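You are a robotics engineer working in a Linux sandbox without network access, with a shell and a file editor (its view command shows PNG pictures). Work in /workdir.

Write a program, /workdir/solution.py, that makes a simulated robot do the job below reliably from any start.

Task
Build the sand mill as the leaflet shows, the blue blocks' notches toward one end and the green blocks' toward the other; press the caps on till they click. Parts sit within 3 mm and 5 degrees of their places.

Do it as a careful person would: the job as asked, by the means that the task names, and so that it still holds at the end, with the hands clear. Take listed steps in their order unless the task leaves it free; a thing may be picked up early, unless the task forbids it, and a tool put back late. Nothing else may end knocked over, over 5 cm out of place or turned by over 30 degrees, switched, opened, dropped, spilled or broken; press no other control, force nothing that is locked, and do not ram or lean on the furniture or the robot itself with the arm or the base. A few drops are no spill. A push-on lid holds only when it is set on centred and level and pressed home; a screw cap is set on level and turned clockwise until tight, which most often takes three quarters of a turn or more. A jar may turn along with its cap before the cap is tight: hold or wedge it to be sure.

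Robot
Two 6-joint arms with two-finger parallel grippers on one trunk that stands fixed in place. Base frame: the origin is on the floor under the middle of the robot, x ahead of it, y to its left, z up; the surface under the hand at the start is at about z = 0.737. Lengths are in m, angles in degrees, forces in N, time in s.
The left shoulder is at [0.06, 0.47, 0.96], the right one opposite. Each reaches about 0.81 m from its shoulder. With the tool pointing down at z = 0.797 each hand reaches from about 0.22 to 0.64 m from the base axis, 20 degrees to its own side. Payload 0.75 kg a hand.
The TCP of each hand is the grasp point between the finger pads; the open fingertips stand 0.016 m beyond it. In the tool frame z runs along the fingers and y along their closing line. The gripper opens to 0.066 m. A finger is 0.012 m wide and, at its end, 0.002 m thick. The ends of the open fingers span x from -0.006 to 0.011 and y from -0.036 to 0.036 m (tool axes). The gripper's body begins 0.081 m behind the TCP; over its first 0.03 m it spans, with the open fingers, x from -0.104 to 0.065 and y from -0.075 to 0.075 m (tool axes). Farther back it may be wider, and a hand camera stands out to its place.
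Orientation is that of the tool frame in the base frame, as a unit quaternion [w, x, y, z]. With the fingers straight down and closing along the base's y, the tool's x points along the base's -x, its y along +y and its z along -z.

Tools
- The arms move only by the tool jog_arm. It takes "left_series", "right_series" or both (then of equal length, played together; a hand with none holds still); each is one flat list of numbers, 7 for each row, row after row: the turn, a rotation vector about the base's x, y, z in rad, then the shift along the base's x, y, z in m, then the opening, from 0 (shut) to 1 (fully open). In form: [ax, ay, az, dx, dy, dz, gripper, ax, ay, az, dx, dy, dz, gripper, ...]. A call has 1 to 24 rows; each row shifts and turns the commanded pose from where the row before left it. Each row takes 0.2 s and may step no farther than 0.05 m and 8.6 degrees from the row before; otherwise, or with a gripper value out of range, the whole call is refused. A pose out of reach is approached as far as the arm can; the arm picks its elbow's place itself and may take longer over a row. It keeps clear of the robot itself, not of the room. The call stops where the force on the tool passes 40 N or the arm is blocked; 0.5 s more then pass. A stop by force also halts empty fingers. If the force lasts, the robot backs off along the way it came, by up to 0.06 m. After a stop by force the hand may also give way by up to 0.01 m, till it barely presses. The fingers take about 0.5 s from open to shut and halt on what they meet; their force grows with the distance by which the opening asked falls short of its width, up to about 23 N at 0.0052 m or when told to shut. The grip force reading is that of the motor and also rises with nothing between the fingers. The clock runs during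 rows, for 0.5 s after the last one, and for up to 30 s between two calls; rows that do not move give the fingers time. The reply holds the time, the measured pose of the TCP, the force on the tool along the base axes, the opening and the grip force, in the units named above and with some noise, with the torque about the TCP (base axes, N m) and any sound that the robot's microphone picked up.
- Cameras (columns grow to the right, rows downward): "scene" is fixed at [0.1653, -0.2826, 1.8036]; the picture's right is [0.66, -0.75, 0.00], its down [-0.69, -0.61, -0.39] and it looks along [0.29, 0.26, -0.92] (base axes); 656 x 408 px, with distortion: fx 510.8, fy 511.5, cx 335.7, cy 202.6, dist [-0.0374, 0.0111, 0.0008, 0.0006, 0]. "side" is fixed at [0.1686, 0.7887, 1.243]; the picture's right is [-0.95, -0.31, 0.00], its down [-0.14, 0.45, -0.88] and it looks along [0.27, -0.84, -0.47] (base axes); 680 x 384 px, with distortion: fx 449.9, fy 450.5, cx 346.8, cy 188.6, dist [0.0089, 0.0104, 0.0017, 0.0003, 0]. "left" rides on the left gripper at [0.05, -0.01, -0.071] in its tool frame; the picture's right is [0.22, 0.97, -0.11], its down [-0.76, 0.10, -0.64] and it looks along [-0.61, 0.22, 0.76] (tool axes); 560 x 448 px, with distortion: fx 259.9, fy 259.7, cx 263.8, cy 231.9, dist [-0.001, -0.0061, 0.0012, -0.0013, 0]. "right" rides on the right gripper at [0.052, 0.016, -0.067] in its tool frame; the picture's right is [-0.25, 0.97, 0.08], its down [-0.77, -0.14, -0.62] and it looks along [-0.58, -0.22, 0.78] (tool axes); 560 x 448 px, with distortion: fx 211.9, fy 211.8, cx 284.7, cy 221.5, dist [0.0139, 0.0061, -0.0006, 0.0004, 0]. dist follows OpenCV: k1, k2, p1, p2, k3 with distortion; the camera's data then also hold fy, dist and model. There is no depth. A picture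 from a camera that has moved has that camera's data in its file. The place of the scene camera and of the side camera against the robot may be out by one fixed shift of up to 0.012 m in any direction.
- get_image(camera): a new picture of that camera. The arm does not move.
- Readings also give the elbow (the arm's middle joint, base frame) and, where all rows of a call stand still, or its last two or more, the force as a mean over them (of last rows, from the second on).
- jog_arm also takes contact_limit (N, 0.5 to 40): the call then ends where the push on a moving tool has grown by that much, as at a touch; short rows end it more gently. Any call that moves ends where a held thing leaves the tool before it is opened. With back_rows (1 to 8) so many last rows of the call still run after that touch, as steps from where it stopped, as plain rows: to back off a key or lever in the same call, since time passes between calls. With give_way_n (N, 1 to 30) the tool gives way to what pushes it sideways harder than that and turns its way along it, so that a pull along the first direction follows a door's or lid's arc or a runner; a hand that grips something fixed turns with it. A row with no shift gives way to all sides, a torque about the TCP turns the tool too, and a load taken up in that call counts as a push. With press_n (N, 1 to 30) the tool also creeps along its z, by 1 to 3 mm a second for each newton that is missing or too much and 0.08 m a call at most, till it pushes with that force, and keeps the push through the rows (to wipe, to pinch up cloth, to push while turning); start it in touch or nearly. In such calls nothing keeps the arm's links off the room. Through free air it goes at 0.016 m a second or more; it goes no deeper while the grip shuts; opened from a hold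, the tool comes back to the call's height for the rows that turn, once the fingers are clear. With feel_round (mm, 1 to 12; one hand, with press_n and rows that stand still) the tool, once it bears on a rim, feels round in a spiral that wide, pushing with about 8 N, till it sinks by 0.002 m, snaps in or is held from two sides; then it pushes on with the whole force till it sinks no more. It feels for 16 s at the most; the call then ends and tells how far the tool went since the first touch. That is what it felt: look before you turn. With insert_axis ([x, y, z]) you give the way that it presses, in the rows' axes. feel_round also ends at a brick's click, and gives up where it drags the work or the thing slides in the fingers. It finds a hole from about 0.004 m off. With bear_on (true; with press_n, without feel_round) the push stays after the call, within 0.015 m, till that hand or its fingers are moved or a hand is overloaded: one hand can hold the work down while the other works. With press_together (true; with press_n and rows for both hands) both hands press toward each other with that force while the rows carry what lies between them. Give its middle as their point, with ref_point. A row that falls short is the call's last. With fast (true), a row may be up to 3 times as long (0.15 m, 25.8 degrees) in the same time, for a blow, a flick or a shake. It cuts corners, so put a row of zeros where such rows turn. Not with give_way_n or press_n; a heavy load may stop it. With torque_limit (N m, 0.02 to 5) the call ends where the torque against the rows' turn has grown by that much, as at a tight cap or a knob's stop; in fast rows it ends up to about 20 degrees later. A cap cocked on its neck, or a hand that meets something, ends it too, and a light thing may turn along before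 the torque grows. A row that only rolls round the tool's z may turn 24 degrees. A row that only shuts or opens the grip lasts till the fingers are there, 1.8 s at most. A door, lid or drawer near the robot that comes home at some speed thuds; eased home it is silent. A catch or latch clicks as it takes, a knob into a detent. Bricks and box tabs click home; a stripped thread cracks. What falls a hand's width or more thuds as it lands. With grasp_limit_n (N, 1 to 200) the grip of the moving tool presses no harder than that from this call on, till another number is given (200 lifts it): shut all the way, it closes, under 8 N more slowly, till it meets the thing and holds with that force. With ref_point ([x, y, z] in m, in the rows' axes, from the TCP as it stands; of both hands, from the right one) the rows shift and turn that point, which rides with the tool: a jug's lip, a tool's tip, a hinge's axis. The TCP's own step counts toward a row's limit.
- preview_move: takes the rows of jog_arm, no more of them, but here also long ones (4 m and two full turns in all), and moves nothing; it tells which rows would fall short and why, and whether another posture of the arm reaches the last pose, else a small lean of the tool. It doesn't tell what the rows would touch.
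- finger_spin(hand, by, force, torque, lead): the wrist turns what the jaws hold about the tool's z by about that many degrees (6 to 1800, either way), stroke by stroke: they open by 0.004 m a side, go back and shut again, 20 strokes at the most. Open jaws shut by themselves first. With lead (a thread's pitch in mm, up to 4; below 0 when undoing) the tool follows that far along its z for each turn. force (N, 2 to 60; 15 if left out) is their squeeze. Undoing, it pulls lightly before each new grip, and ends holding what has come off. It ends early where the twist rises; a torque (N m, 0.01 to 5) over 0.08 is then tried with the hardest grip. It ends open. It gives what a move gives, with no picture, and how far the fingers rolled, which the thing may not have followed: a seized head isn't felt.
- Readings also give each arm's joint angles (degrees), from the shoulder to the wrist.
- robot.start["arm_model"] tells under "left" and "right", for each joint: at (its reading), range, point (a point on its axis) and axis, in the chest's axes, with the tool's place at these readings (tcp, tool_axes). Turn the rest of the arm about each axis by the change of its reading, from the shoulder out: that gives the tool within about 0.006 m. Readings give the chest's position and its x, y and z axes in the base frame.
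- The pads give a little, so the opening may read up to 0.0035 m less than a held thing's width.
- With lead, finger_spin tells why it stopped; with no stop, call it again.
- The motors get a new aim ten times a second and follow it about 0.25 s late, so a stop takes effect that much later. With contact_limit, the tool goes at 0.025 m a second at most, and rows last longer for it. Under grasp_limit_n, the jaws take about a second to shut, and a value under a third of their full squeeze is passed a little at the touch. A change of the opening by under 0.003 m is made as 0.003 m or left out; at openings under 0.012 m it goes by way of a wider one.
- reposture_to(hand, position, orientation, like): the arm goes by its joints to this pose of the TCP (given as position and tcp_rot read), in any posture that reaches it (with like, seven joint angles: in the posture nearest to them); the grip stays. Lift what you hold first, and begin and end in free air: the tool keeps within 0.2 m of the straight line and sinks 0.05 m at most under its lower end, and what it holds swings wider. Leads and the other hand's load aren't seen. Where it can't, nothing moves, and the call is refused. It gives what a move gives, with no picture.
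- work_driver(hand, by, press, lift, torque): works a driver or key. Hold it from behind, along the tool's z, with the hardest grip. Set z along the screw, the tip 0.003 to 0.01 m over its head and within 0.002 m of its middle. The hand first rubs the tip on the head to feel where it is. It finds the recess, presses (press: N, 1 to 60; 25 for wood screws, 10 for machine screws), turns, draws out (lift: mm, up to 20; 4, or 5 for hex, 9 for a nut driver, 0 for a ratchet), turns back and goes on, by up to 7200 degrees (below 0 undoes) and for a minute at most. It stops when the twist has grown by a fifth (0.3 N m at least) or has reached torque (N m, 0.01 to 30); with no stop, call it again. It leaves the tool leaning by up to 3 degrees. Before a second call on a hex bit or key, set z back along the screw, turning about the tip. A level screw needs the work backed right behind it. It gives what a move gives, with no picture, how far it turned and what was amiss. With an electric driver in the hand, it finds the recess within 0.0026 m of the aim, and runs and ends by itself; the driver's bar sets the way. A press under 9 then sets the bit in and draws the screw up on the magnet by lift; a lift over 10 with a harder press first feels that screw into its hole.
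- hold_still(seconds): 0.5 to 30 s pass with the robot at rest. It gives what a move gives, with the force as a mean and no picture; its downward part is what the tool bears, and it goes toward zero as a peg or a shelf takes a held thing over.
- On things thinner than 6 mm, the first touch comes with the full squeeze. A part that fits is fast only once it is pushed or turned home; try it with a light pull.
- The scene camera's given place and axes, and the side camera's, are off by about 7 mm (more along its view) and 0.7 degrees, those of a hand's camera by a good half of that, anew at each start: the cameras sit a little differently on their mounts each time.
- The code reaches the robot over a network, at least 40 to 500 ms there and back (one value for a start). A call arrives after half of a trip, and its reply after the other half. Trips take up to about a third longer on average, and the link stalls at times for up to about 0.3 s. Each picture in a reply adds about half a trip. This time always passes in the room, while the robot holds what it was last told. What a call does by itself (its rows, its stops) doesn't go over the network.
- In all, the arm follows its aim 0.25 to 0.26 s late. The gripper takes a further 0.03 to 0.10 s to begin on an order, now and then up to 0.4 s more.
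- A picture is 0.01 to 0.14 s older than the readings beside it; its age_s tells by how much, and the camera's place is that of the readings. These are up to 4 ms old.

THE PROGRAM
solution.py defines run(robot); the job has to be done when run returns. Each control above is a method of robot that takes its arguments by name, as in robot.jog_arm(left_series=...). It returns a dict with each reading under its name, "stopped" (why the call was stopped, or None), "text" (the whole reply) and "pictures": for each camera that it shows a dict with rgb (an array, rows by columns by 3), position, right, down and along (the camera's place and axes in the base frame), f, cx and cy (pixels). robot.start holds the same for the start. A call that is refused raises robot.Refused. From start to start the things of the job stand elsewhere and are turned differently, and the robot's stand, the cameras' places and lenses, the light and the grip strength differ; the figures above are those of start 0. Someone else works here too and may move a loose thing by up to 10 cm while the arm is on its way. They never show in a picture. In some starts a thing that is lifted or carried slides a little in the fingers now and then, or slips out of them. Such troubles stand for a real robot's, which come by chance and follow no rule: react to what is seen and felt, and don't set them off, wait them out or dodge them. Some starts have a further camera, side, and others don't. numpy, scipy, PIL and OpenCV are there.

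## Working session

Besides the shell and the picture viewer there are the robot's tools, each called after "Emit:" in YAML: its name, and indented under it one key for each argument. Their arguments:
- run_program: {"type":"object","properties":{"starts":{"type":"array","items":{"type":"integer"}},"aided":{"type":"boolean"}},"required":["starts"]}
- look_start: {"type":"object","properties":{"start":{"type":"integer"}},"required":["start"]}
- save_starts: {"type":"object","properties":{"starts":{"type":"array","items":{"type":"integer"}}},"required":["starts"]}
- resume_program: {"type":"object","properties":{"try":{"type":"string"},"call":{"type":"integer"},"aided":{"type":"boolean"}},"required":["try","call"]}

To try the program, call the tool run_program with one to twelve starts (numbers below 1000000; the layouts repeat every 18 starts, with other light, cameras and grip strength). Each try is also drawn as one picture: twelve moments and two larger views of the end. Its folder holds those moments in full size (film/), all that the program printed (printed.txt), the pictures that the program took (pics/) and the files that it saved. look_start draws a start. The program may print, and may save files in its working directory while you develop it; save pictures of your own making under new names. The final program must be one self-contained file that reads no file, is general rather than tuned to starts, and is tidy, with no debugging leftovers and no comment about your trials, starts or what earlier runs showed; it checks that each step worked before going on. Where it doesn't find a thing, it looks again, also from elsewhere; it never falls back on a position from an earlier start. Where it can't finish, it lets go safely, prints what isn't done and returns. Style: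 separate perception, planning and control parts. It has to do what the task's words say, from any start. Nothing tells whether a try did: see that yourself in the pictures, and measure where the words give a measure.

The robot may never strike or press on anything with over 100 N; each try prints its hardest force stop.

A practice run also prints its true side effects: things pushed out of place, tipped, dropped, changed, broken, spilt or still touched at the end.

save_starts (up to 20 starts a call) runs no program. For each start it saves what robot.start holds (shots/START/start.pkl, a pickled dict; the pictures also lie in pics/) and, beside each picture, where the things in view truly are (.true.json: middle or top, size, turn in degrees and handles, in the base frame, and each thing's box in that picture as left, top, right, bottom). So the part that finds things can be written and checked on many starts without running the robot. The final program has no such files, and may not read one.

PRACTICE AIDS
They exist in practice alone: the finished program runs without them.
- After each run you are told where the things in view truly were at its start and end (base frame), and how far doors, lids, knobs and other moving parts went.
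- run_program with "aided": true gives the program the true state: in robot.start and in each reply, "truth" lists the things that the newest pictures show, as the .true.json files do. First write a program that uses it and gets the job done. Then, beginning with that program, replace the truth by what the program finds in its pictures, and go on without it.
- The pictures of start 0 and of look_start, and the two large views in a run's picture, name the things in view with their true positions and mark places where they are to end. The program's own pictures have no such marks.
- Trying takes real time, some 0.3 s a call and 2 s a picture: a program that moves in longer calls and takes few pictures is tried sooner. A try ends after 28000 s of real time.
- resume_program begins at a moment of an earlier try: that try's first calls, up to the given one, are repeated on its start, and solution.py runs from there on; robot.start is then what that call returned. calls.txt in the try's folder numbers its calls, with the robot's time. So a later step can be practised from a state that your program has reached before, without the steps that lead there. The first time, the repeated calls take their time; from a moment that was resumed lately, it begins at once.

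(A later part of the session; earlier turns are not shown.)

```bash
cd /workdir && cat src/50_planning.py src/60_control.py
```

```text
# =====================================================================================
# Planning: free paths
# =====================================================================================

TIGHT, ROOMY, FREE = 5 * MM, 16 * MM, 28 * MM


def clearances(bodies, obstacles):
    """For bodies with stacks of poses, the least gap at each pose. Fingers may come closer than the rest."""
    least = np.full(len(bodies[0].frame), Shape.RANGE)
    for body in bodies:
        reach = norm(body.shape.high - body.shape.low) * body.scale / 2 + FREE
        middles, allowance = body.middle, TIGHT * (body.shape in FINGERS)
        skin = body.place(body.shape.skin)
        for obstacle in obstacles:
            near = obstacle.rough_distance(middles) < reach
            if near.any():
                least[near] = np.minimum(least[near], obstacle.distance(skin[near]).min(1) + allowance)
    return least


def folds(arm, angles):
    """Whether the hand would come too near its own arm."""
    frames = arm.frames(angles)
    corners = np.vstack([solid.corners for solid in PALM.solids[:-1]])
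    return any(shape.distance(carry(inverse(frames[link]) @ frames[-1], corners)).min() < 12 * MM
               for shape, link in ((UPPER_ARM, 1), (FOREARM, 2)))


def strain(angles):
    """How awkward postures are to work in; infinite where they leave no room to correct."""
    _, shoulder, elbow, roll, bend, spin = np.moveaxis(angles / DEG, -1, 0)
    excess = np.array([(55 - elbow) / 25, (40 - bend) / 21, (bend - 100) / 18, (abs(roll) - 80) / 80,
                       (abs(spin) - 140) / 22, (shoulder - 50) / 14]).clip(0)
    return np.where(np.all(excess < 1, 0), 3 * np.sum(excess ** 2, 0), np.inf)


def surroundings(world, *without):
    return [world.table] + [part for part in world.parts if part not in without]


def line(arm, tool, offset, spacing=15 * MM):
    """Joint angles along a straight shift of the tool."""
    return arm.solve(shifted(tool, np.linspace(0, offset, int(norm(offset) / spacing) + 2)))


def plan_path(world, arm, goal):
    """Waypoints that take an arm and its load to a posture, clear of everything; None if there are none."""
    obstacles = surroundings(world, arm.load) + world.other(arm).bodies()
    ends = np.array([arm.angles, goal])

    def gaps(angles):
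        load = [arm.load.at(arm.tool(angles) @ arm.hold)] if arm.load else []
        return clearances(arm.bodies(angles) + load, obstacles)

    def spans(route):
        tools = arm.tool(np.array(route))
        return norm(np.diff(tools[:, :3, 3], axis=0)) + 0.08 * norm(np.diff(route, axis=0))

    def clear(route, wanted):
        marks = np.append(0, np.cumsum(spans(route)))
        for spacing in (80 * MM, 12 * MM):
            along = np.linspace(0, marks[-1], int(marks[-1] / spacing) + 3)
            angles = np.column_stack([np.interp(along, marks, joint) for joint in np.transpose(route)])
            near_ends = np.minimum(end_gaps[0] + 0.2 * along, end_gaps[1] + 0.2 * along[::-1]) - 4 * MM
            if np.any(gaps(angles) < np.minimum(wanted, near_ends)) or folds(arm, angles[1:]):
                return False
        return True

    end_gaps = gaps(ends)
    raised = [[[]] + [[angles] for height in (0.04, 0.1, 0.17, 0.25)
                      for angles in (arm.solve(shifted(arm.tool(end), height * UP)), end - (0, 2 * height, 0, 0, 0, 0))
                      if np.isfinite(angles).all()] for end in ends]
    vias = [first + last for first in raised[0] for last in raised[1]]
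    vias += [first + [arm.park] + last for first in raised[0][::2] for last in raised[1][::2]]
    scatter = np.random.default_rng(0).normal((0, -15, 0, 0, 0, 0), (20, 20, 20, 20, 20, 30), (60, 2, 6)) * DEG
    vias += [list((ends + each).clip(JOINT_LOW + 0.15, JOINT_HIGH - 0.15)) for each in scatter]
    routes = sorted(([ends[0], *via, goal] for via in vias), key=lambda route: spans(route).sum())
    return next((route[1:] for wanted in (FREE, ROOMY) for route in routes if clear(route, wanted)), None)


def way_out(arm, tool, opening, obstacles, least=TIGHT):
    """The straight way on which the open hand best leaves a place, and its smallest gaps summed up as a cost."""
    back = -tool[:3, 2]
    best, cheapest = None, np.inf
    for direction in (back, unit(back + UP), UP, unit(back * (1, 1, 0.3)))[:1 if back[2] > 0.98 else 4]:
        path = line(arm, tool, 180 * MM * direction)
        path = path[np.logical_and.accumulate(np.isfinite(path).all(1))]
        if len(path) < 4:
            continue
        gaps = clearances(arm.bodies(path[:6], opening), obstacles)
        if gaps.min() >= least and gaps[3:].max() < FREE and len(path) > 6:
            gaps = np.append(gaps, clearances(arm.bodies(path[6:], opening), obstacles))
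        end = 3 + np.minimum(gaps[3:], FREE).argmax()
        cost = np.sum((1 - gaps[1:end + 1] / ROOMY).clip(0) ** 2) + 3 * max(0.0, 1 - gaps[end] / FREE)
        if gaps[:end + 1].min() >= least and gaps[end] >= ROOMY and cost < cheapest - 0.1:
            best, cheapest = path[:end + 1], cost
        if cheapest < 0.3:
            break
    return best, cheapest


# =====================================================================================
# Planning: how to hold a part
# =====================================================================================

class Holds:
    """The ways to hold a part at any of some poses and to raise it from there.

    Costs are indexed by pose, arm, grasp and symmetry; each is checked for collisions only when it matters.
    """

    UNCHECKED = 1.0

    def __init__(self, world, part, frames, rise):
        self.world, self.part, self.frames, self.rise = world, part, np.array(frames), rise
        grips = np.array([grasp.tool(world.scale) for grasp in part.kind.grasps])
        self.tools = self.frames[:, None, None] @ (part.kind.symmetries @ grips[:, None])
        self.costs = np.stack([reach_costs(arm, self.tools, rise) for arm in world.arms], 1) + self.UNCHECKED
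        self.least = self.costs.min(-1)
        self.ways = {}

    def best(self, *index):
        return (*index, self.costs[index].argmin())

    def checked(self, *index):
        """Whether the best symmetry for a pose, arm and grasp has been checked; if not, it is now."""
        choice = self.best(*index)
        if choice in self.ways:
            return True
        self.ways[choice], cost = self._check(*choice)
        self.costs[choice] += cost - self.UNCHECKED
        self.least[index] = self.costs[index].min()
        return False

    def _check(self, place, hand, grasp, symmetry):
        arm, tool = self.world.arms[hand], self.tools[place, grasp, symmetry]
        opening = self.part.kind.grasps[grasp].opening(self.world.scale)
        table, *others = surroundings(self.world, self.part)
        everything = [table, *others, self.part.at(self.frames[place])]
        column = line(arm, tool, self.rise * UP, 20 * MM)
        if not np.isfinite(strain(column)).all() or folds(arm, column):
            return None, np.inf
        if clearances(arm.bodies(column[:1], opening), everything)[0] < TIGHT:
            return None, np.inf
        gap = clearances(arm.bodies(column, opening), others).min()
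        way, cost = way_out(arm, tool, opening, everything) if gap >= TIGHT else (None, np.inf)
        return way, cost + crowding(gap)


def crowding(gap):
    return np.where(gap < TIGHT, np.inf, 6 * (1 - gap / ROOMY).clip(0) ** 2)


def reach_costs(arm, tools, rise):
    """How awkward it is for an arm to take these tool poses and to rise from them."""
    costs = np.full(tools.shape[:-2], np.inf)
    wrists = tools[..., :3, 3] - JOINT_LINKS[5, 2] * tools[..., :3, 2]
    likely = (tools[..., 2, 2] < -0.25) & (norm(wrists - arm.shoulder[:3, 3]) < 0.62)
    costs[likely] = np.maximum(*(strain(arm.solve(shifted(tools[likely], height * UP))) for height in (0, rise)))
    return costs


class Transfer:
    """An arm takes a part with a grasp and sets it down at a goal, which may be a seat."""

    def __init__(self, start, end, place, hand, grasp, cost):
        self.part, self.arm, self.grasp = start.part, start.world.arms[hand], start.part.kind.grasps[grasp]
        taking, leaving = start.best(0, hand, grasp), end.best(place, hand, grasp)
        self.symmetry = self.part.kind.symmetries[taking[-1]]
        self.way_in, self.lift = start.ways[taking][::-1], start.rise
        self.goal, self.rise = end.frames[place] @ self.part.kind.symmetries[leaving[-1]], end.rise
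        self.cost, self.seat = cost, None


def cheapest_chain(chain, grasp_costs, place_costs=0.0, patience=400):
    """The first transfer of the cheapest way through a chain of Holds, one of which may offer many poses."""
    def at(holds, place):
        return place if len(holds.frames) > 1 else 0

    def legs(place):
        return [before.least[at(before, place)] + after.least[at(after, place)] + costs
                for before, after, costs in zip(chain, chain[1:], grasp_costs)]

    count = max(len(holds.frames) for holds in chain)
    totals = np.array([sum(leg.min() for leg in legs(place)) for place in range(count)])
    for _ in range(patience):
        place = np.argmin(totals + place_costs)
        if not np.isfinite(totals[place]):
            break
        picks = [np.unravel_index(leg.argmin(), leg.shape) for leg in legs(place)]
        links = [(holds, pick) for pair, pick in zip(zip(chain, chain[1:]), picks) for holds in pair]
        if all(holds.checked(at(holds, place), *pick) for holds, pick in sorted(links, key=lambda link: len(link[0].frames))):
            return Transfer(chain[0], chain[1], at(chain[1], place), *picks[0], totals[place])
        totals[place] = sum(leg.min() for leg in legs(place))
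    return None


def where_it_lies(world, part):
    return Holds(world, part, [part.frame], (65 if part.kind in WHEELS else 35) * MM)


def clearings(world, part, stances, keep_clear):
    """Poses on the table in which a part would have room, and what speaks against each."""
    spots = np.mgrid[0.25:0.62:0.04, -0.50:0.51:0.04].reshape(2, -1).T
    frames = np.concatenate([world.standing(part.kind, stance, yaw, spots)
                             for stance in stances for yaw in part.kind.yaws(stance, 20)])
    frames = frames[world.table.from_edge(part.at(frames).place(part.shape.outline)).min(1) > 30 * MM]
    gaps = clearances([part.at(frames)], surroundings(world, part)[1:] + keep_clear)
    frames = frames[gaps > FREE]
    return frames, 4 * norm(frames[:, :3, 3] - part.frame[:3, 3]) + 40 * (Shape.RANGE - gaps[gaps > FREE])


def plan_fitting(world, seat):
    """The next transfer toward filling a seat: straight there, or else to where the part can be taken better."""
    parts = [part for part in world.of_kind(seat.kind) if part.seat is None]
    loose = np.array([grasp.cost for grasp in seat.kind.grasps])
    exact = np.array([grasp.cost if grasp.exact else np.inf for grasp in seat.kind.grasps])
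    ends = [(where_it_lies(world, part), Holds(world, part, [world.seat_frame(seat)], seat.rise * world.scale))
            for part in parts]
    found = [transfer for pair in ends if (transfer := cheapest_chain(pair, [exact]))]
    for transfer in found:
        transfer.seat = seat
    for start, end in ends * (not found):
        frames, costs = clearings(world, start.part, (0,), [world.work_space()])
        if len(frames):
            found.append(cheapest_chain([start, Holds(world, start.part, frames, 35 * MM), end], [loose, exact], costs))
    return min(filter(None, found), key=lambda transfer: transfer.cost, default=None)


def plan_clearing(world, part, keep_clear):
    """A transfer that takes a part out of the way."""
    frames, costs = clearings(world, part, (0,), keep_clear)
    arm = world.nearer_arm(part)
    costs += 20 * abs(norm(frames[:, :2, 3] - arm.shoulder[:2, 3]) - 0.33)
    return cheapest_chain([where_it_lies(world, part), Holds(world, part, frames, 35 * MM)],
                          [np.array([grasp.cost for grasp in part.kind.grasps])], costs) if len(frames) else None


# =====================================================================================
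# Planning: where to build
# =====================================================================================

def building_costs(world, sites):
    """How awkward the whole build would be with the base at each of these poses."""
    costs = np.zeros(len(sites))
    for seat in sorted(LEAFLET, key=lambda seat: seat.kind is not RED_WHEEL):
        kind, frame = seat.kind, seat.pose(world.scale)
        arm = world.nearer_arm(*world.of_kind(kind))
        mill = [world.base.at(pose())] + [Body(earlier.kind.shape, earlier.pose(world.scale), world.size)
                                          for earlier in LEAFLET[:LEAFLET.index(seat)]]
        least = np.full(len(sites), np.inf)
        for grasp in sorted((grasp for grasp in kind.grasps if grasp.exact), key=lambda grasp: grasp.cost):
            tools = frame @ kind.symmetries[::3 if kind is CAP else 1] @ grasp.tool(world.scale)
            tools = tools[tools[:, 2, 2] < -0.25]
            open_sites = np.isfinite(costs) & (least > grasp.cost)
            if open_sites.any():
                gaps = clearances(arm.hand(tools, grasp.opening(world.scale)), mill)
                reach = reach_costs(arm, sites[open_sites, None] @ tools[gaps > TIGHT], seat.rise * world.scale)
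                total = grasp.cost + (reach + crowding(gaps[gaps > TIGHT])).min(1, initial=np.inf)
                least[open_sites] = np.minimum(least[open_sites], total)
        costs += least
    return costs


def slide(start, end, count=12):
    return twisted(start, np.linspace(0, twist_between(start, end), count))


def plan_site(world):
    """Where the base had best stand, and the loose parts that are in its way there."""
    base = world.base
    spots = np.mgrid[0.27:0.53:0.025, -0.25:0.08:0.025].reshape(2, -1).T
    sites = np.concatenate([world.standing(BASE, 0, heading(base.frame) + yaw * DEG, spots) for yaw in range(-90, 90, 15)])
    fixed = [part for part in world.parts if part.kind in WHEELS + (WHEEL_REST,)]
    loose = [part for part in world.parts if part is not base and part not in fixed]
    sites = sites[world.table.from_edge(base.at(sites).place(base.shape.outline)).min(1) > 25 * MM]
    sites = np.concatenate([[base.frame], sites[clearances([base.at(sites)], fixed) > FREE]])
    moves = twist_between(base.frame, sites)
    costs = building_costs(world, sites) + 6 * norm(moves[:, 3:]) + 0.5 * norm(moves[:, :3])
    best, least = (base.frame, []), costs[0] - 3
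    for index in np.argsort(costs):
        if costs[index] >= least:
            break
        swept = [base.at(slide(base.frame, sites[index]))]
        gaps = {part: clearances(swept, [part]) for part in fixed + loose}
        in_way = [part for part, gap in gaps.items() if gap.min() < min(14 * MM, gap[0] - 2 * MM) or gap[-1] < 20 * MM]
        if costs[index] + 2 * len(in_way) < least and not set(in_way) & set(fixed):
            best, least = (sites[index], in_way), costs[index] + 2 * len(in_way)
    return best


def plan_drag(world, site):
    """A transfer that slides the base by one of its posts to a site, or as far toward it as one grip can."""
    base = world.base
    for share in (1.0, 0.6, 0.3):
        goal = twisted(base.frame, share * twist_between(base.frame, site))
        chain = [Holds(world, base, [frame], 0.0) for frame in (base.frame, goal)]
        for holds in chain:
            holds.costs[..., 1:] = np.inf
            holds.least = holds.costs.min(-1)
        tools = slide(base.frame, goal)[:, None] @ np.array([grasp.tool(world.scale) for grasp in BASE.grasps])
        paths = np.array([arm.solve(tools) for arm in world.arms])
        smooth = abs(np.diff(paths, axis=1)).max((1, 3)) < 25 * DEG
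        transfer = cheapest_chain(chain, [np.where(smooth, strain(paths).max(1), np.inf)])
        if transfer:
            return transfer
    return None


# =====================================================================================
# Planning: where to look from
# =====================================================================================

def plan_viewpoint(world, arm, focus, points, screens, elevation, distance=0.19, other_eyes=()):
    """A posture from which a hand's camera sees points around a focus, past some screens and unlike other eyes."""
    grid = np.meshgrid(distance + np.array([-0.02, 0.03, 0.09, 0.17]), np.arange(10, 80, 15) * DEG,
                       np.arange(0, 360, 15) * DEG, np.arange(0, 360, 30) * DEG)
    far, high, around, roll = (values.ravel() for values in grid)
    sights = np.column_stack([np.cos(high) * np.cos(around), np.cos(high) * np.sin(around), np.sin(high)])
    postures = arm.solve(arm.aim_camera(focus + far[:, None] * sights, focus, roll))
    costs = (strain(postures) + ((far - distance) / 0.09) ** 2 + ((high / DEG - elevation) / 25) ** 2
             + 0.3 * np.nan_to_num(norm(postures - arm.angles)) + sum(3 * (sights @ unit(eye - focus)) ** 4 for eye in other_eyes))
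    lens, best, least = copy.copy(arm.lens), None, np.inf
    for index in np.argsort(costs)[:600]:
        if costs[index] >= least - 0.5:
            break
        angles = postures[index][None]
        lens.frame = arm.tool(angles[0]) @ arm.mount
        rays = points - lens.frame[:3, 3]
        seen = lens.shows(lens.project(points)) & (trace(screens, lens.frame[:3, 3], unit(rays))[0] > norm(rays))
        cost = costs[index] + 6 * (1 - seen.mean())
        if cost < least and not folds(arm, angles):
            if clearances(arm.bodies(angles, FULL_OPENING), surroundings(world) + screens)[0] > FREE + 8 * MM:
                best, least = angles[0], cost
    return best


# =====================================================================================
# Control: driving soft joints that sag and stick
# =====================================================================================

class Setback(Exception):
    """A step didn't work out; the scene has to be looked at again."""


class Drive:
    """Moves one arm so that its readings follow given joint angles."""

    SAG = np.array([0.0, 0.17, 0.11, 0.6, 0.35, 0.0]) * DEG            # per N m
    PLAY = np.array([0.2, 0.27, 0.38, 0.12, 0.08, 0.2]) * DEG          # by which a joint trails its aim
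    PLAY_UNDER_LOAD = np.array([0.0, 0.05, 0.0, 0.0, 0.0, 0.0]) * DEG  # per N m

    def __init__(self, robot, arm):
        self.robot, self.arm = robot, arm
        self.command = None
        self.opening = FULL_OPENING
        self.trims = np.zeros((2, 6))    # learnt additions to the aim, going back and going forth
        self.heard = ""

    def _aims(self, path, leans):
        """The poses to command, with each joint leaning from -1 to 1 against its friction."""
        torques = weight_torques(link_frames(self.arm.shoulder, path))
        play = self.PLAY + self.PLAY_UNDER_LOAD * abs(torques)
        trims = self.trims.mean(0) + leans * np.diff(self.trims, axis=0) / 2
        return link_frames(self.arm.shoulder, path - self.SAG * torques + leans * play + trims)[-1]

    def _take_command(self):
        """Rows are relative, so the commanded pose has to be set outright once."""
        self.command = self._aims(self.arm.angles[None], 0)[0]
        self.arm.read(self.robot.reposture_to(
            hand=self.arm.name, position=self.command[:3, 3].tolist(),
            orientation=np.roll(Rotation.from_matrix(self.command[:3, :3]).as_quat(), 1).tolist()))

    def _send(self, aims, **options):
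        for first in range(0, len(aims), 24):
            poses = np.concatenate([[self.command], aims[first:first + 24]])
            rows = np.column_stack([twist_between(poses[:-1], poses[1:]).round(7),
                                    np.full(len(poses) - 1, self.opening / FULL_OPENING)])
            reply = self.robot.jog_arm(**{self.arm.name + "_series": rows.ravel().tolist()}, **options)
            read = self.arm.read(reply)
            self.command = poses[-1]
            self.heard += reply["text"]
            if reply["stopped"] or "out of reach" in reply["text"]:
                self.command = read
                raise Setback(f"the {self.arm.name} arm stopped short: {reply['stopped'] or 'out of reach'}")

    def follow(self, waypoints, step=40 * MM, learn=0.0):
        """Go through joint angles, the tool by at most a step in each row."""
        if self.command is None:
            self._take_command()
        path = [self.arm.angles]
        for waypoint in waypoints:
            tools = self.arm.tool(np.linspace(path[-1], waypoint, 9))
            twists = 8 * twist_between(tools[:-1], tools[1:])
            rows = max(norm(twists[:, 3:]).max() / step, norm(twists[:, :3]).max() / min(5.5 * DEG, 8 * step),
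                       abs(waypoint - path[-1]).max() / (8 * DEG))
            path.extend(np.linspace(path[-1], waypoint, int(rows) + 2)[1:])
        leans = [np.zeros(6)]
        for change in np.diff(path, axis=0):
            leans.append((leans[-1] + change / (0.05 * DEG)).clip(-1, 1))
        leans[0] = leans[1]
        aims = self._aims(np.array(path), np.array(leans))
        self._send(np.concatenate([aims, aims[-1:]]) if step > 10 * MM else aims)
        shares = np.array([1 - leans[-1], 1 + leans[-1]]) / 2
        self.trims += learn * (0.25 + 0.75 * shares) * (path[-1] - self.arm.angles).clip(-0.5 * DEG, 0.5 * DEG)

    def settle(self, target, point, tolerances, tries=10):
        """Nudge the tool till its turn, and its shift at a point, are within tolerances of a pose."""
        for _ in range(tries):
            miss = miss_at(self.arm.tool(), target, point) / tolerances
            if norm(miss) < 1:
                return True
            effects = jacobian(self.arm.frames(self.arm.angles), point) / tolerances[:, None]
            self.follow([self.arm.angles + fewest_joints(effects, miss)], 5 * MM, learn=0.35)
        return False

    def grip(self, opening):
        self.opening = min(opening, FULL_OPENING)
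        self._send(np.array([self.command] * 3))


def miss_at(frame, target, point):
    """The twist that takes a frame to its target, with the shift as it is at a point near the target."""
    twist = twist_between(frame, target)
    twist[3:] += np.cross(twist[:3], point - target[:3, 3])
    return twist


def fewest_joints(effects, miss):
    """Joint steps that undo a miss. No heavy joint moves without need, since each move scatters."""
    best, least = None, np.inf
    for heavy in itertools.product((0, 1), repeat=3):
        moved = effects * (heavy + (1, 1, 1))
        step = np.linalg.solve(moved.T @ moved + np.eye(6) / (3 * DEG) ** 2, moved.T @ miss)
        left = np.sum((miss - moved @ step) ** 2) + np.sum((moved * 0.1 * DEG) ** 2)
        if left < least:
            best, least = step, left
    return best
```

```bash
cd /workdir && cat src/25_colours.py src/30_views.py
```

```text
# =====================================================================================
# Perception: colours, told relative to the table top so that a camera's cast drops out
# =====================================================================================

TABLE_TINT = np.array([-0.19, -0.05, 4.94], np.float32)
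PAINTS = np.array([
    # hue, its half range, least and most saturation, least and most brightness
    (147, 24, 0.31, 9.00, -3.0, 1.0),    # blue
    (226, 20, 0.36, 9.00, -3.0, 1.0),    # green
    (62, 32, 0.26, 9.00, -3.0, 1.0),     # purple
    (-10, 38, 0.58, 9.00, -3.0, 1.0),    # red
    (-78, 17, 0.42, 9.00, -3.0, 1.0),    # yellow
    (-35, 35, 0.48, 9.00, -3.0, 1.0),    # orange
    (-20, 100, -1.0, 0.23, -0.7, 2.0),   # white
    (-60, 26, 0.17, 0.75, -1.2, 1.0),    # wood
    (-47, 24, 0.30, 1.05, -2.2, 0.3),    # brown
    (0, 360, -1.0, 0.30, -9.0, -0.55),   # black
    (0, 360, -1.0, 9.00, -9.0, -0.2),    # hole
    (195, 26, 0.10, 0.30, -1.0, 0.5),    # table
    (0, 360, -1.0, 9.00, -9.0, 9.0),     # other
], np.float32)


def tint(colours):
    """Log red / green, log blue / green and log brightness."""
    logs = np.log(colours + np.float32(10))
    return np.stack([logs[..., 0] - logs[..., 1], logs[..., 2] - logs[..., 1], logs.mean(-1)], -1)


def table_tint(image):
    """The tint of the table top in a picture; its usual one if too little of it shows."""
    colours = image[::4, ::4].reshape(-1, 3)
    red, blue, light = tint(colours).T
    table = (abs(red + 0.22) < 0.18) & (abs(blue + 0.05) < 0.25) & (blue > red - 0.05) & (light > 4.2)
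    return tint(np.median(colours[table], 0)) if table.mean() > 0.02 else TABLE_TINT


def likeness(colours, paint, table):
    """From 0 to 1, how much the colours look like the paint."""
    red, blue, light = np.moveaxis(tint(colours) - np.append(0.85 * (table - TABLE_TINT)[:2], table[2]), -1, 0)
    hue, spread, palest, deepest, darkest, lightest = np.moveaxis(PAINTS[paint], -1, 0)
    depth = np.hypot(red, blue)
    margin = np.minimum.reduce([
        (spread - abs(wrap(np.degrees(np.arctan2(blue, red)) - hue, 360))) / 12,
        (depth - palest) / 0.1, (deepest - depth) / 0.1, (light - darkest) / 0.3, (lightest - light) / 0.3])
    return np.clip(margin + 0.5, 0, 1)


def look_alike(paint, other):
    return paint == other or {paint, other} in ({RED, ORANGE}, {WOOD, BROWN}, {WOOD, YELLOW})


# =====================================================================================
# Perception: pictures, and fitting the shapes to their edges
# =====================================================================================

class View(Posed):
    """A picture with its lens and the pose of its camera (x right, y down, z ahead)."""

    def __init__(self, picture):
        axes = np.stack([picture[name] for name in ("right", "down", "along")], 1)
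        super().__init__(pose(Rotation.from_matrix(axes).as_matrix(), picture["position"]))
        self.image = picture["rgb"].astype(np.float32)
        self.size = np.array(self.image.shape[1::-1])
        self.focal = np.array([picture["f"], picture.get("fy", picture["f"])])
        self.middle = np.array([picture["cx"], picture["cy"]])
        self.distortion = np.array(picture.get("dist", np.zeros(5)), float)
        self.clear = np.ones(self.image.shape[:2], np.uint8)
        self.table_tint = table_tint(self.image)
        self.paint_maps = {}
        self.robot = []                   # the robot's bodies when the picture was taken
        self.arm = self.angles = None     # the arm that bore the camera, and its readings then

    def project(self, points):
        """Pixels of points in the base frame; far outside the picture for those behind it."""
        local = (points - self.frame[:3, 3]) @ self.frame[:3, :3]
        flat = local[..., :2] / np.maximum(local[..., 2:], 1e-4)
        x, y = flat[..., 0], flat[..., 1]
        k1, k2, p1, p2, k3 = self.distortion
        r2 = x * x + y * y
        bend = flat * (r2 * (k1 + r2 * (k2 + r2 * k3)))[..., None] + np.stack(
            [2 * p1 * x * y + p2 * (r2 + 2 * x * x), p1 * (r2 + 2 * y * y) + 2 * p2 * x * y], -1)
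        return (flat + bend * (r2 < 3.5)[..., None]) * self.focal + self.middle

    def rays(self, pixels):
        flat = (np.asarray(pixels, float).reshape(-1, 1, 2) - self.middle) / self.focal
        flat = cv2.undistortPoints(flat, np.eye(3), self.distortion)[:, 0]
        return unit(np.column_stack([flat, np.ones(len(flat))])) @ self.frame[:3, :3].T

    def shows(self, pixels):
        """Which pixels lie in the picture, clear of the camera's own fingers."""
        inside = np.all((pixels > 3) & (pixels < self.size - 4), -1)
        index = np.where(inside[..., None], pixels + 0.5, 0).astype(int)
        return inside & (self.clear[index[..., 1], index[..., 0]] > 0)

    def colours(self, pixels):
        return cv2.remap(self.image, pixels.astype(np.float32), None, cv2.INTER_CUBIC,
                         borderMode=cv2.BORDER_REPLICATE).clip(0, 255)

    def paint_map(self, paint):
        """From 0 to 1, where the picture shows the paint."""
        if paint not in self.paint_maps:
            smooth = cv2.GaussianBlur(self.image, (0, 0), 0.7)
            self.paint_maps[paint] = (likeness(smooth, paint, self.table_tint) * self.clear).astype(np.float16)
        return self.paint_maps[paint]

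    def bare_table(self):
        return cv2.erode((self.paint_map(TABLE) > 0.4).astype(np.uint8), np.ones((3, 3), np.uint8))

    def sample(self, picture, points):
        """A map's values where points appear; 0 for those that don't."""
        pixels = self.project(points)
        shown = self.shows(pixels)
        index = np.where(shown[..., None], pixels + 0.5, 0).astype(int)
        return picture[index[..., 1], index[..., 0]].astype(np.float32) * shown

    def covered(self, bodies, margin):
        """The pixels that bodies cover, and so many more around them."""
        mask = np.zeros(self.image.shape[:2], np.uint8)
        for body in bodies:
            for solid in body.shape.solids:
                pixels = self.project(body.place(solid.corners)).clip(-20000, 20000)
                if abs(pixels).max() < 20000:
                    cv2.fillConvexPoly(mask, cv2.convexHull(pixels.round().astype(np.int32)), 1)
        return cv2.dilate(mask, np.ones((2 * margin + 1,) * 2, np.uint8))


def trace(bodies, origin, rays):
    """What each ray meets first: distance, index of the body, paint (-1: none) and normal."""
    depth = np.full(len(rays), np.inf)
    owner, paint = np.full((2, len(rays)), -1)
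    normal = np.zeros((len(rays), 3))
    for index, body in enumerate(bodies):
        axes = body.frame[:3, :3]
        start, local = (origin - body.frame[:3, 3]) @ axes / body.scale, rays @ axes
        offsets = np.array([solid.centre for solid in body.shape.solids]) - start
        radii = np.array([solid.radius for solid in body.shape.solids])
        along = (local @ offsets.T).max(0, initial=0.0)
        for solid in itertools.compress(body.shape.solids, norm(offsets) ** 2 - along ** 2 < radii ** 2):
            met, distance, face = solid.hit(start, local)
            first = distance * body.scale < depth[met]
            met = met[first]
            depth[met], normal[met] = distance[first] * body.scale, face[first] @ axes.T
            owner[met], paint[met] = index, solid.paint
    return depth, owner, paint, normal


class Outline:
    """Points along those edges of a body that a view should show, and where it shows them."""

    def __init__(self, view, body, bodies, spacing=3.0):
        self.view, self.body = view, body
        bodies = [body] + [other for other in bodies + view.robot if other is not body]
        self.points, self.tangents = self._sample(spacing)
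        eye = view.frame[:3, 3]
        sight = self.places() - eye
        across = unit(np.cross(sight, self.tangents @ body.frame[:3, :3].T)) * 0.6 / view.focal[0]
        rays = unit(np.vstack([unit(sight) - across, unit(sight) + across]))
        depth, owner, paint, normal = (np.stack(np.split(found, 2)) for found in trace(bodies, eye, rays))
        beyond = (depth - norm(sight)) / norm(sight) * view.focal[0]
        own = (owner == 0) & (abs(beyond) < 4)
        crease = np.sum(normal[0] * normal[1], 1) < 0.6
        step = (beyond.max(0) > 12) | (paint[0] != paint[1])
        keep = own.any(0) & (beyond.min(0) > -4) & (crease | step)
        keep &= ~np.isin(paint, (BLACK, OTHER)).all(0)
        self.points, self.tangents, self.paints = self.points[keep], self.tangents[keep], paint[:, keep]
        self.found, self.normals = np.zeros((2, len(self.points), 2))
        self.quality = np.zeros(len(self.points))

    def _sample(self, spacing):
        view, body = self.view, self.body
        solids = [solid for solid in body.shape.solids if solid.paint != OTHER]
        edges = np.vstack([solid.edges for solid in solids])
        normals = np.vstack([solid.edge_normals for solid in solids])
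        eye = (view.frame[:3, 3] - body.frame[:3, 3]) @ body.frame[:3, :3] / body.scale
        facing = np.einsum("ekj,ej->ek", normals, eye - edges[:, 0]) > 0
        sharp = np.sum(normals[:, 0] * normals[:, 1], 1) < 0.75
        edges = edges[(facing[:, 0] != facing[:, 1]) | (sharp & facing.any(1))]
        ranges = norm(edges - eye)
        spans = norm(np.diff(unit(edges - eye), axis=1)[:, 0]) * view.focal[0] / spacing
        ends = np.cumsum(spans)
        marks = np.arange(0.5, spans.sum(), max(1.0, spans.sum() / 900))
        index = np.searchsorted(ends, marks)
        part = 1 - (ends[index] - marks) / spans[index]
        part = part * ranges[index, 0] / (part * ranges[index, 0] + (1 - part) * ranges[index, 1])
        runs = edges[index, 1] - edges[index, 0]
        points = edges[index, 0] + part[:, None] * runs
        shown = view.shows(view.project(body.place(points)))
        return points[shown], unit(runs[shown])

    def places(self):
        return self.body.place(self.points)

    def search(self, reach):
        """Look up to so many pixels across each edge for a step between the right colours."""
        if not len(self.points):
            return
        view, places = self.view, self.places()
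        pixels = view.project(places)
        along = unit(view.project(places + 1e-5 * self.tangents @ self.body.frame[:3, :3].T) - pixels)
        self.normals = np.column_stack([-along[:, 1], along[:, 0]])
        offsets = np.arange(-int(2 * reach) - 4, int(2 * reach) + 5) / 2
        line = pixels[:, None] + offsets[:, None] * self.normals[:, None]
        colour = np.mean([view.colours(line + side * along[:, None]) for side in (-1, 0, 1)], 0)
        change = colour[:, 2:] - colour[:, :-2]
        slope = np.sqrt((change @ (0.3, 0.59, 0.11)) ** 2 + 0.15 * np.sum(change ** 2, -1))
        before, here, after = slope[:, 2:-4], slope[:, 3:-3], slope[:, 4:-2]
        score = (here >= before) & (here > after) * view.shows(line[:, 4:-4])
        score = score * here ** 2 / (here ** 2 + 16) * (here / (here.max(1, keepdims=True) + 1e-6)) ** 0.5
        for side, beside in enumerate((colour[:, 1:-7], colour[:, 7:-1])):
            paint, opposite = self.paints[side], self.paints[1 - side]
            known = (paint >= 0) & (paint != OTHER)
            alike = likeness(beside, np.where(known, paint, opposite)[:, None], view.table_tint)
            score = score * np.where(known[:, None], 0.05 + 0.95 * alike, 1 - 0.6 * alike)
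        best = (score * np.exp(-0.5 * (offsets[4:-4] / reach) ** 2)).argmax(1)
        pick = np.arange(len(best)), best
        peak = (before - after)[pick] / np.minimum((before - 2 * here + after)[pick], -1e-6) / 4
        self.found = pixels + (offsets[4:-4][best] + peak.clip(-0.25, 0.25))[:, None] * self.normals
        self.quality = score[pick] * np.where(self.paints[0] == self.paints[1], 0.5, 1.0)

    def misses(self):
        return np.sum((self.found - self.view.project(self.places())) * self.normals, 1)

    def gradients(self):
        """How each point's pixel moves across its edge for a shift of the point."""
        local = (self.places() - self.view.frame[:3, 3]) @ self.view.frame[:3, :3]
        depth = np.maximum(local[:, 2:], 5 * MM)
        lateral = self.normals * self.view.focal / depth
        ahead = -np.sum(lateral * local[:, :2] / depth, 1)
        return np.column_stack([lateral, ahead]) @ self.view.frame[:3, :3].T

    def confirmed(self):
        """For each point on a border between two colours, whether the picture bears it out."""
        borders = self.paints[0] != self.paints[1]
        leeway = 0.75 + 0.4 * MM * norm(self.gradients())
        return ((abs(self.misses()) < leeway) & (self.quality > 0.15))[borders]

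    def match(self):
        """The share of the borders that the picture bears out; low also if there are few."""
        confirmed = self.confirmed()
        return confirmed.sum() / (len(confirmed) + 3)


class Belief:
    """What is known of some things besides the pictures: misses() should be about 0, give or take 1."""

    def __init__(self, things, misses):
        self.things, self.misses = things, misses

    def rows(self, slots, width):
        before = self.misses()
        rows = np.zeros((len(before), width))
        for thing in (thing for thing in self.things if thing in slots):
            for column, step in enumerate(1e-6 * np.eye(thing.freedom), slots[thing].start):
                thing.nudge(step)
                rows[:, column] = (before - self.misses()) / 1e-6
                thing.nudge(-step)
        return rows


def spreads(turns, shifts):
    return np.concatenate([np.ones(3) * turns * DEG, np.ones(3) * shifts * MM])


def near_values(numbers, values, spread):
    return Belief([numbers], lambda: (values - numbers.values) / spread)


def near_pose(thing, frame, spread, anchor=None):
    """That a thing is near a pose, which may be given in an anchor's frame."""
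    if anchor is None:
        return Belief([thing], lambda: twist_between(thing.frame, frame) / spread)
    return Belief([thing, anchor], lambda: twist_between(inverse(anchor.frame) @ thing.frame, frame) / spread)


def edge_rows(outline, slots, width, tolerance):
    """An outline's least-squares rows. Stray points count little, and a long outline's errors are partly shared."""
    misses, gradients, places = outline.misses(), outline.gradients(), outline.places()
    noise = 0.9 * tolerance * np.sqrt(1 + len(misses) / 100)
    weights = np.sqrt(outline.quality) / (1 + (misses / tolerance) ** 2) / noise
    rows = np.zeros((len(misses), width))
    for thing, sign in ((outline.body, 1), (outline.view, -1)):
        if thing in slots:
            rows[:, slots[thing]] = sign * np.hstack([np.cross(places - thing.frame[:3, 3], gradients), gradients])
    if outline.body.size in slots:
        rows[:, slots[outline.body.size].start] = np.sum(gradients * (places - outline.body.frame[:3, 3]), 1)
    return rows * weights[:, None], misses * weights


def fit(pairs, bodies, beliefs, reaches=(8, 4, 2)):
    """Change the first thing of each belief till the edges match for each pair of a view and a body.

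    The bodies hide one another. Returns the pairs' outlines.
    """
    slots, width = {}, 0
    for thing in dict.fromkeys(belief.things[0] for belief in beliefs):
        slots[thing] = slice(width, width + thing.freedom)
        width += thing.freedom
    for reach in reaches:
        outlines = [Outline(view, body, bodies) for view, body in pairs]
        for outline in outlines:
            outline.search(reach)
        known = np.vstack([belief.rows(slots, width) for belief in beliefs])
        for tolerance in reach * np.array([0.9, 0.6, 0.4, 0.3]):
            seen = [edge_rows(outline, slots, width, tolerance) for outline in outlines if len(outline.points)]
            rows = np.vstack([known] + [rows for rows, _ in seen])
            misses = np.concatenate([belief.misses() for belief in beliefs] + [misses for _, misses in seen])
            step = np.linalg.solve(rows.T @ rows, rows.T @ misses)
            for thing, slot in slots.items():
                thing.nudge(step[slot])
    return outlines
```

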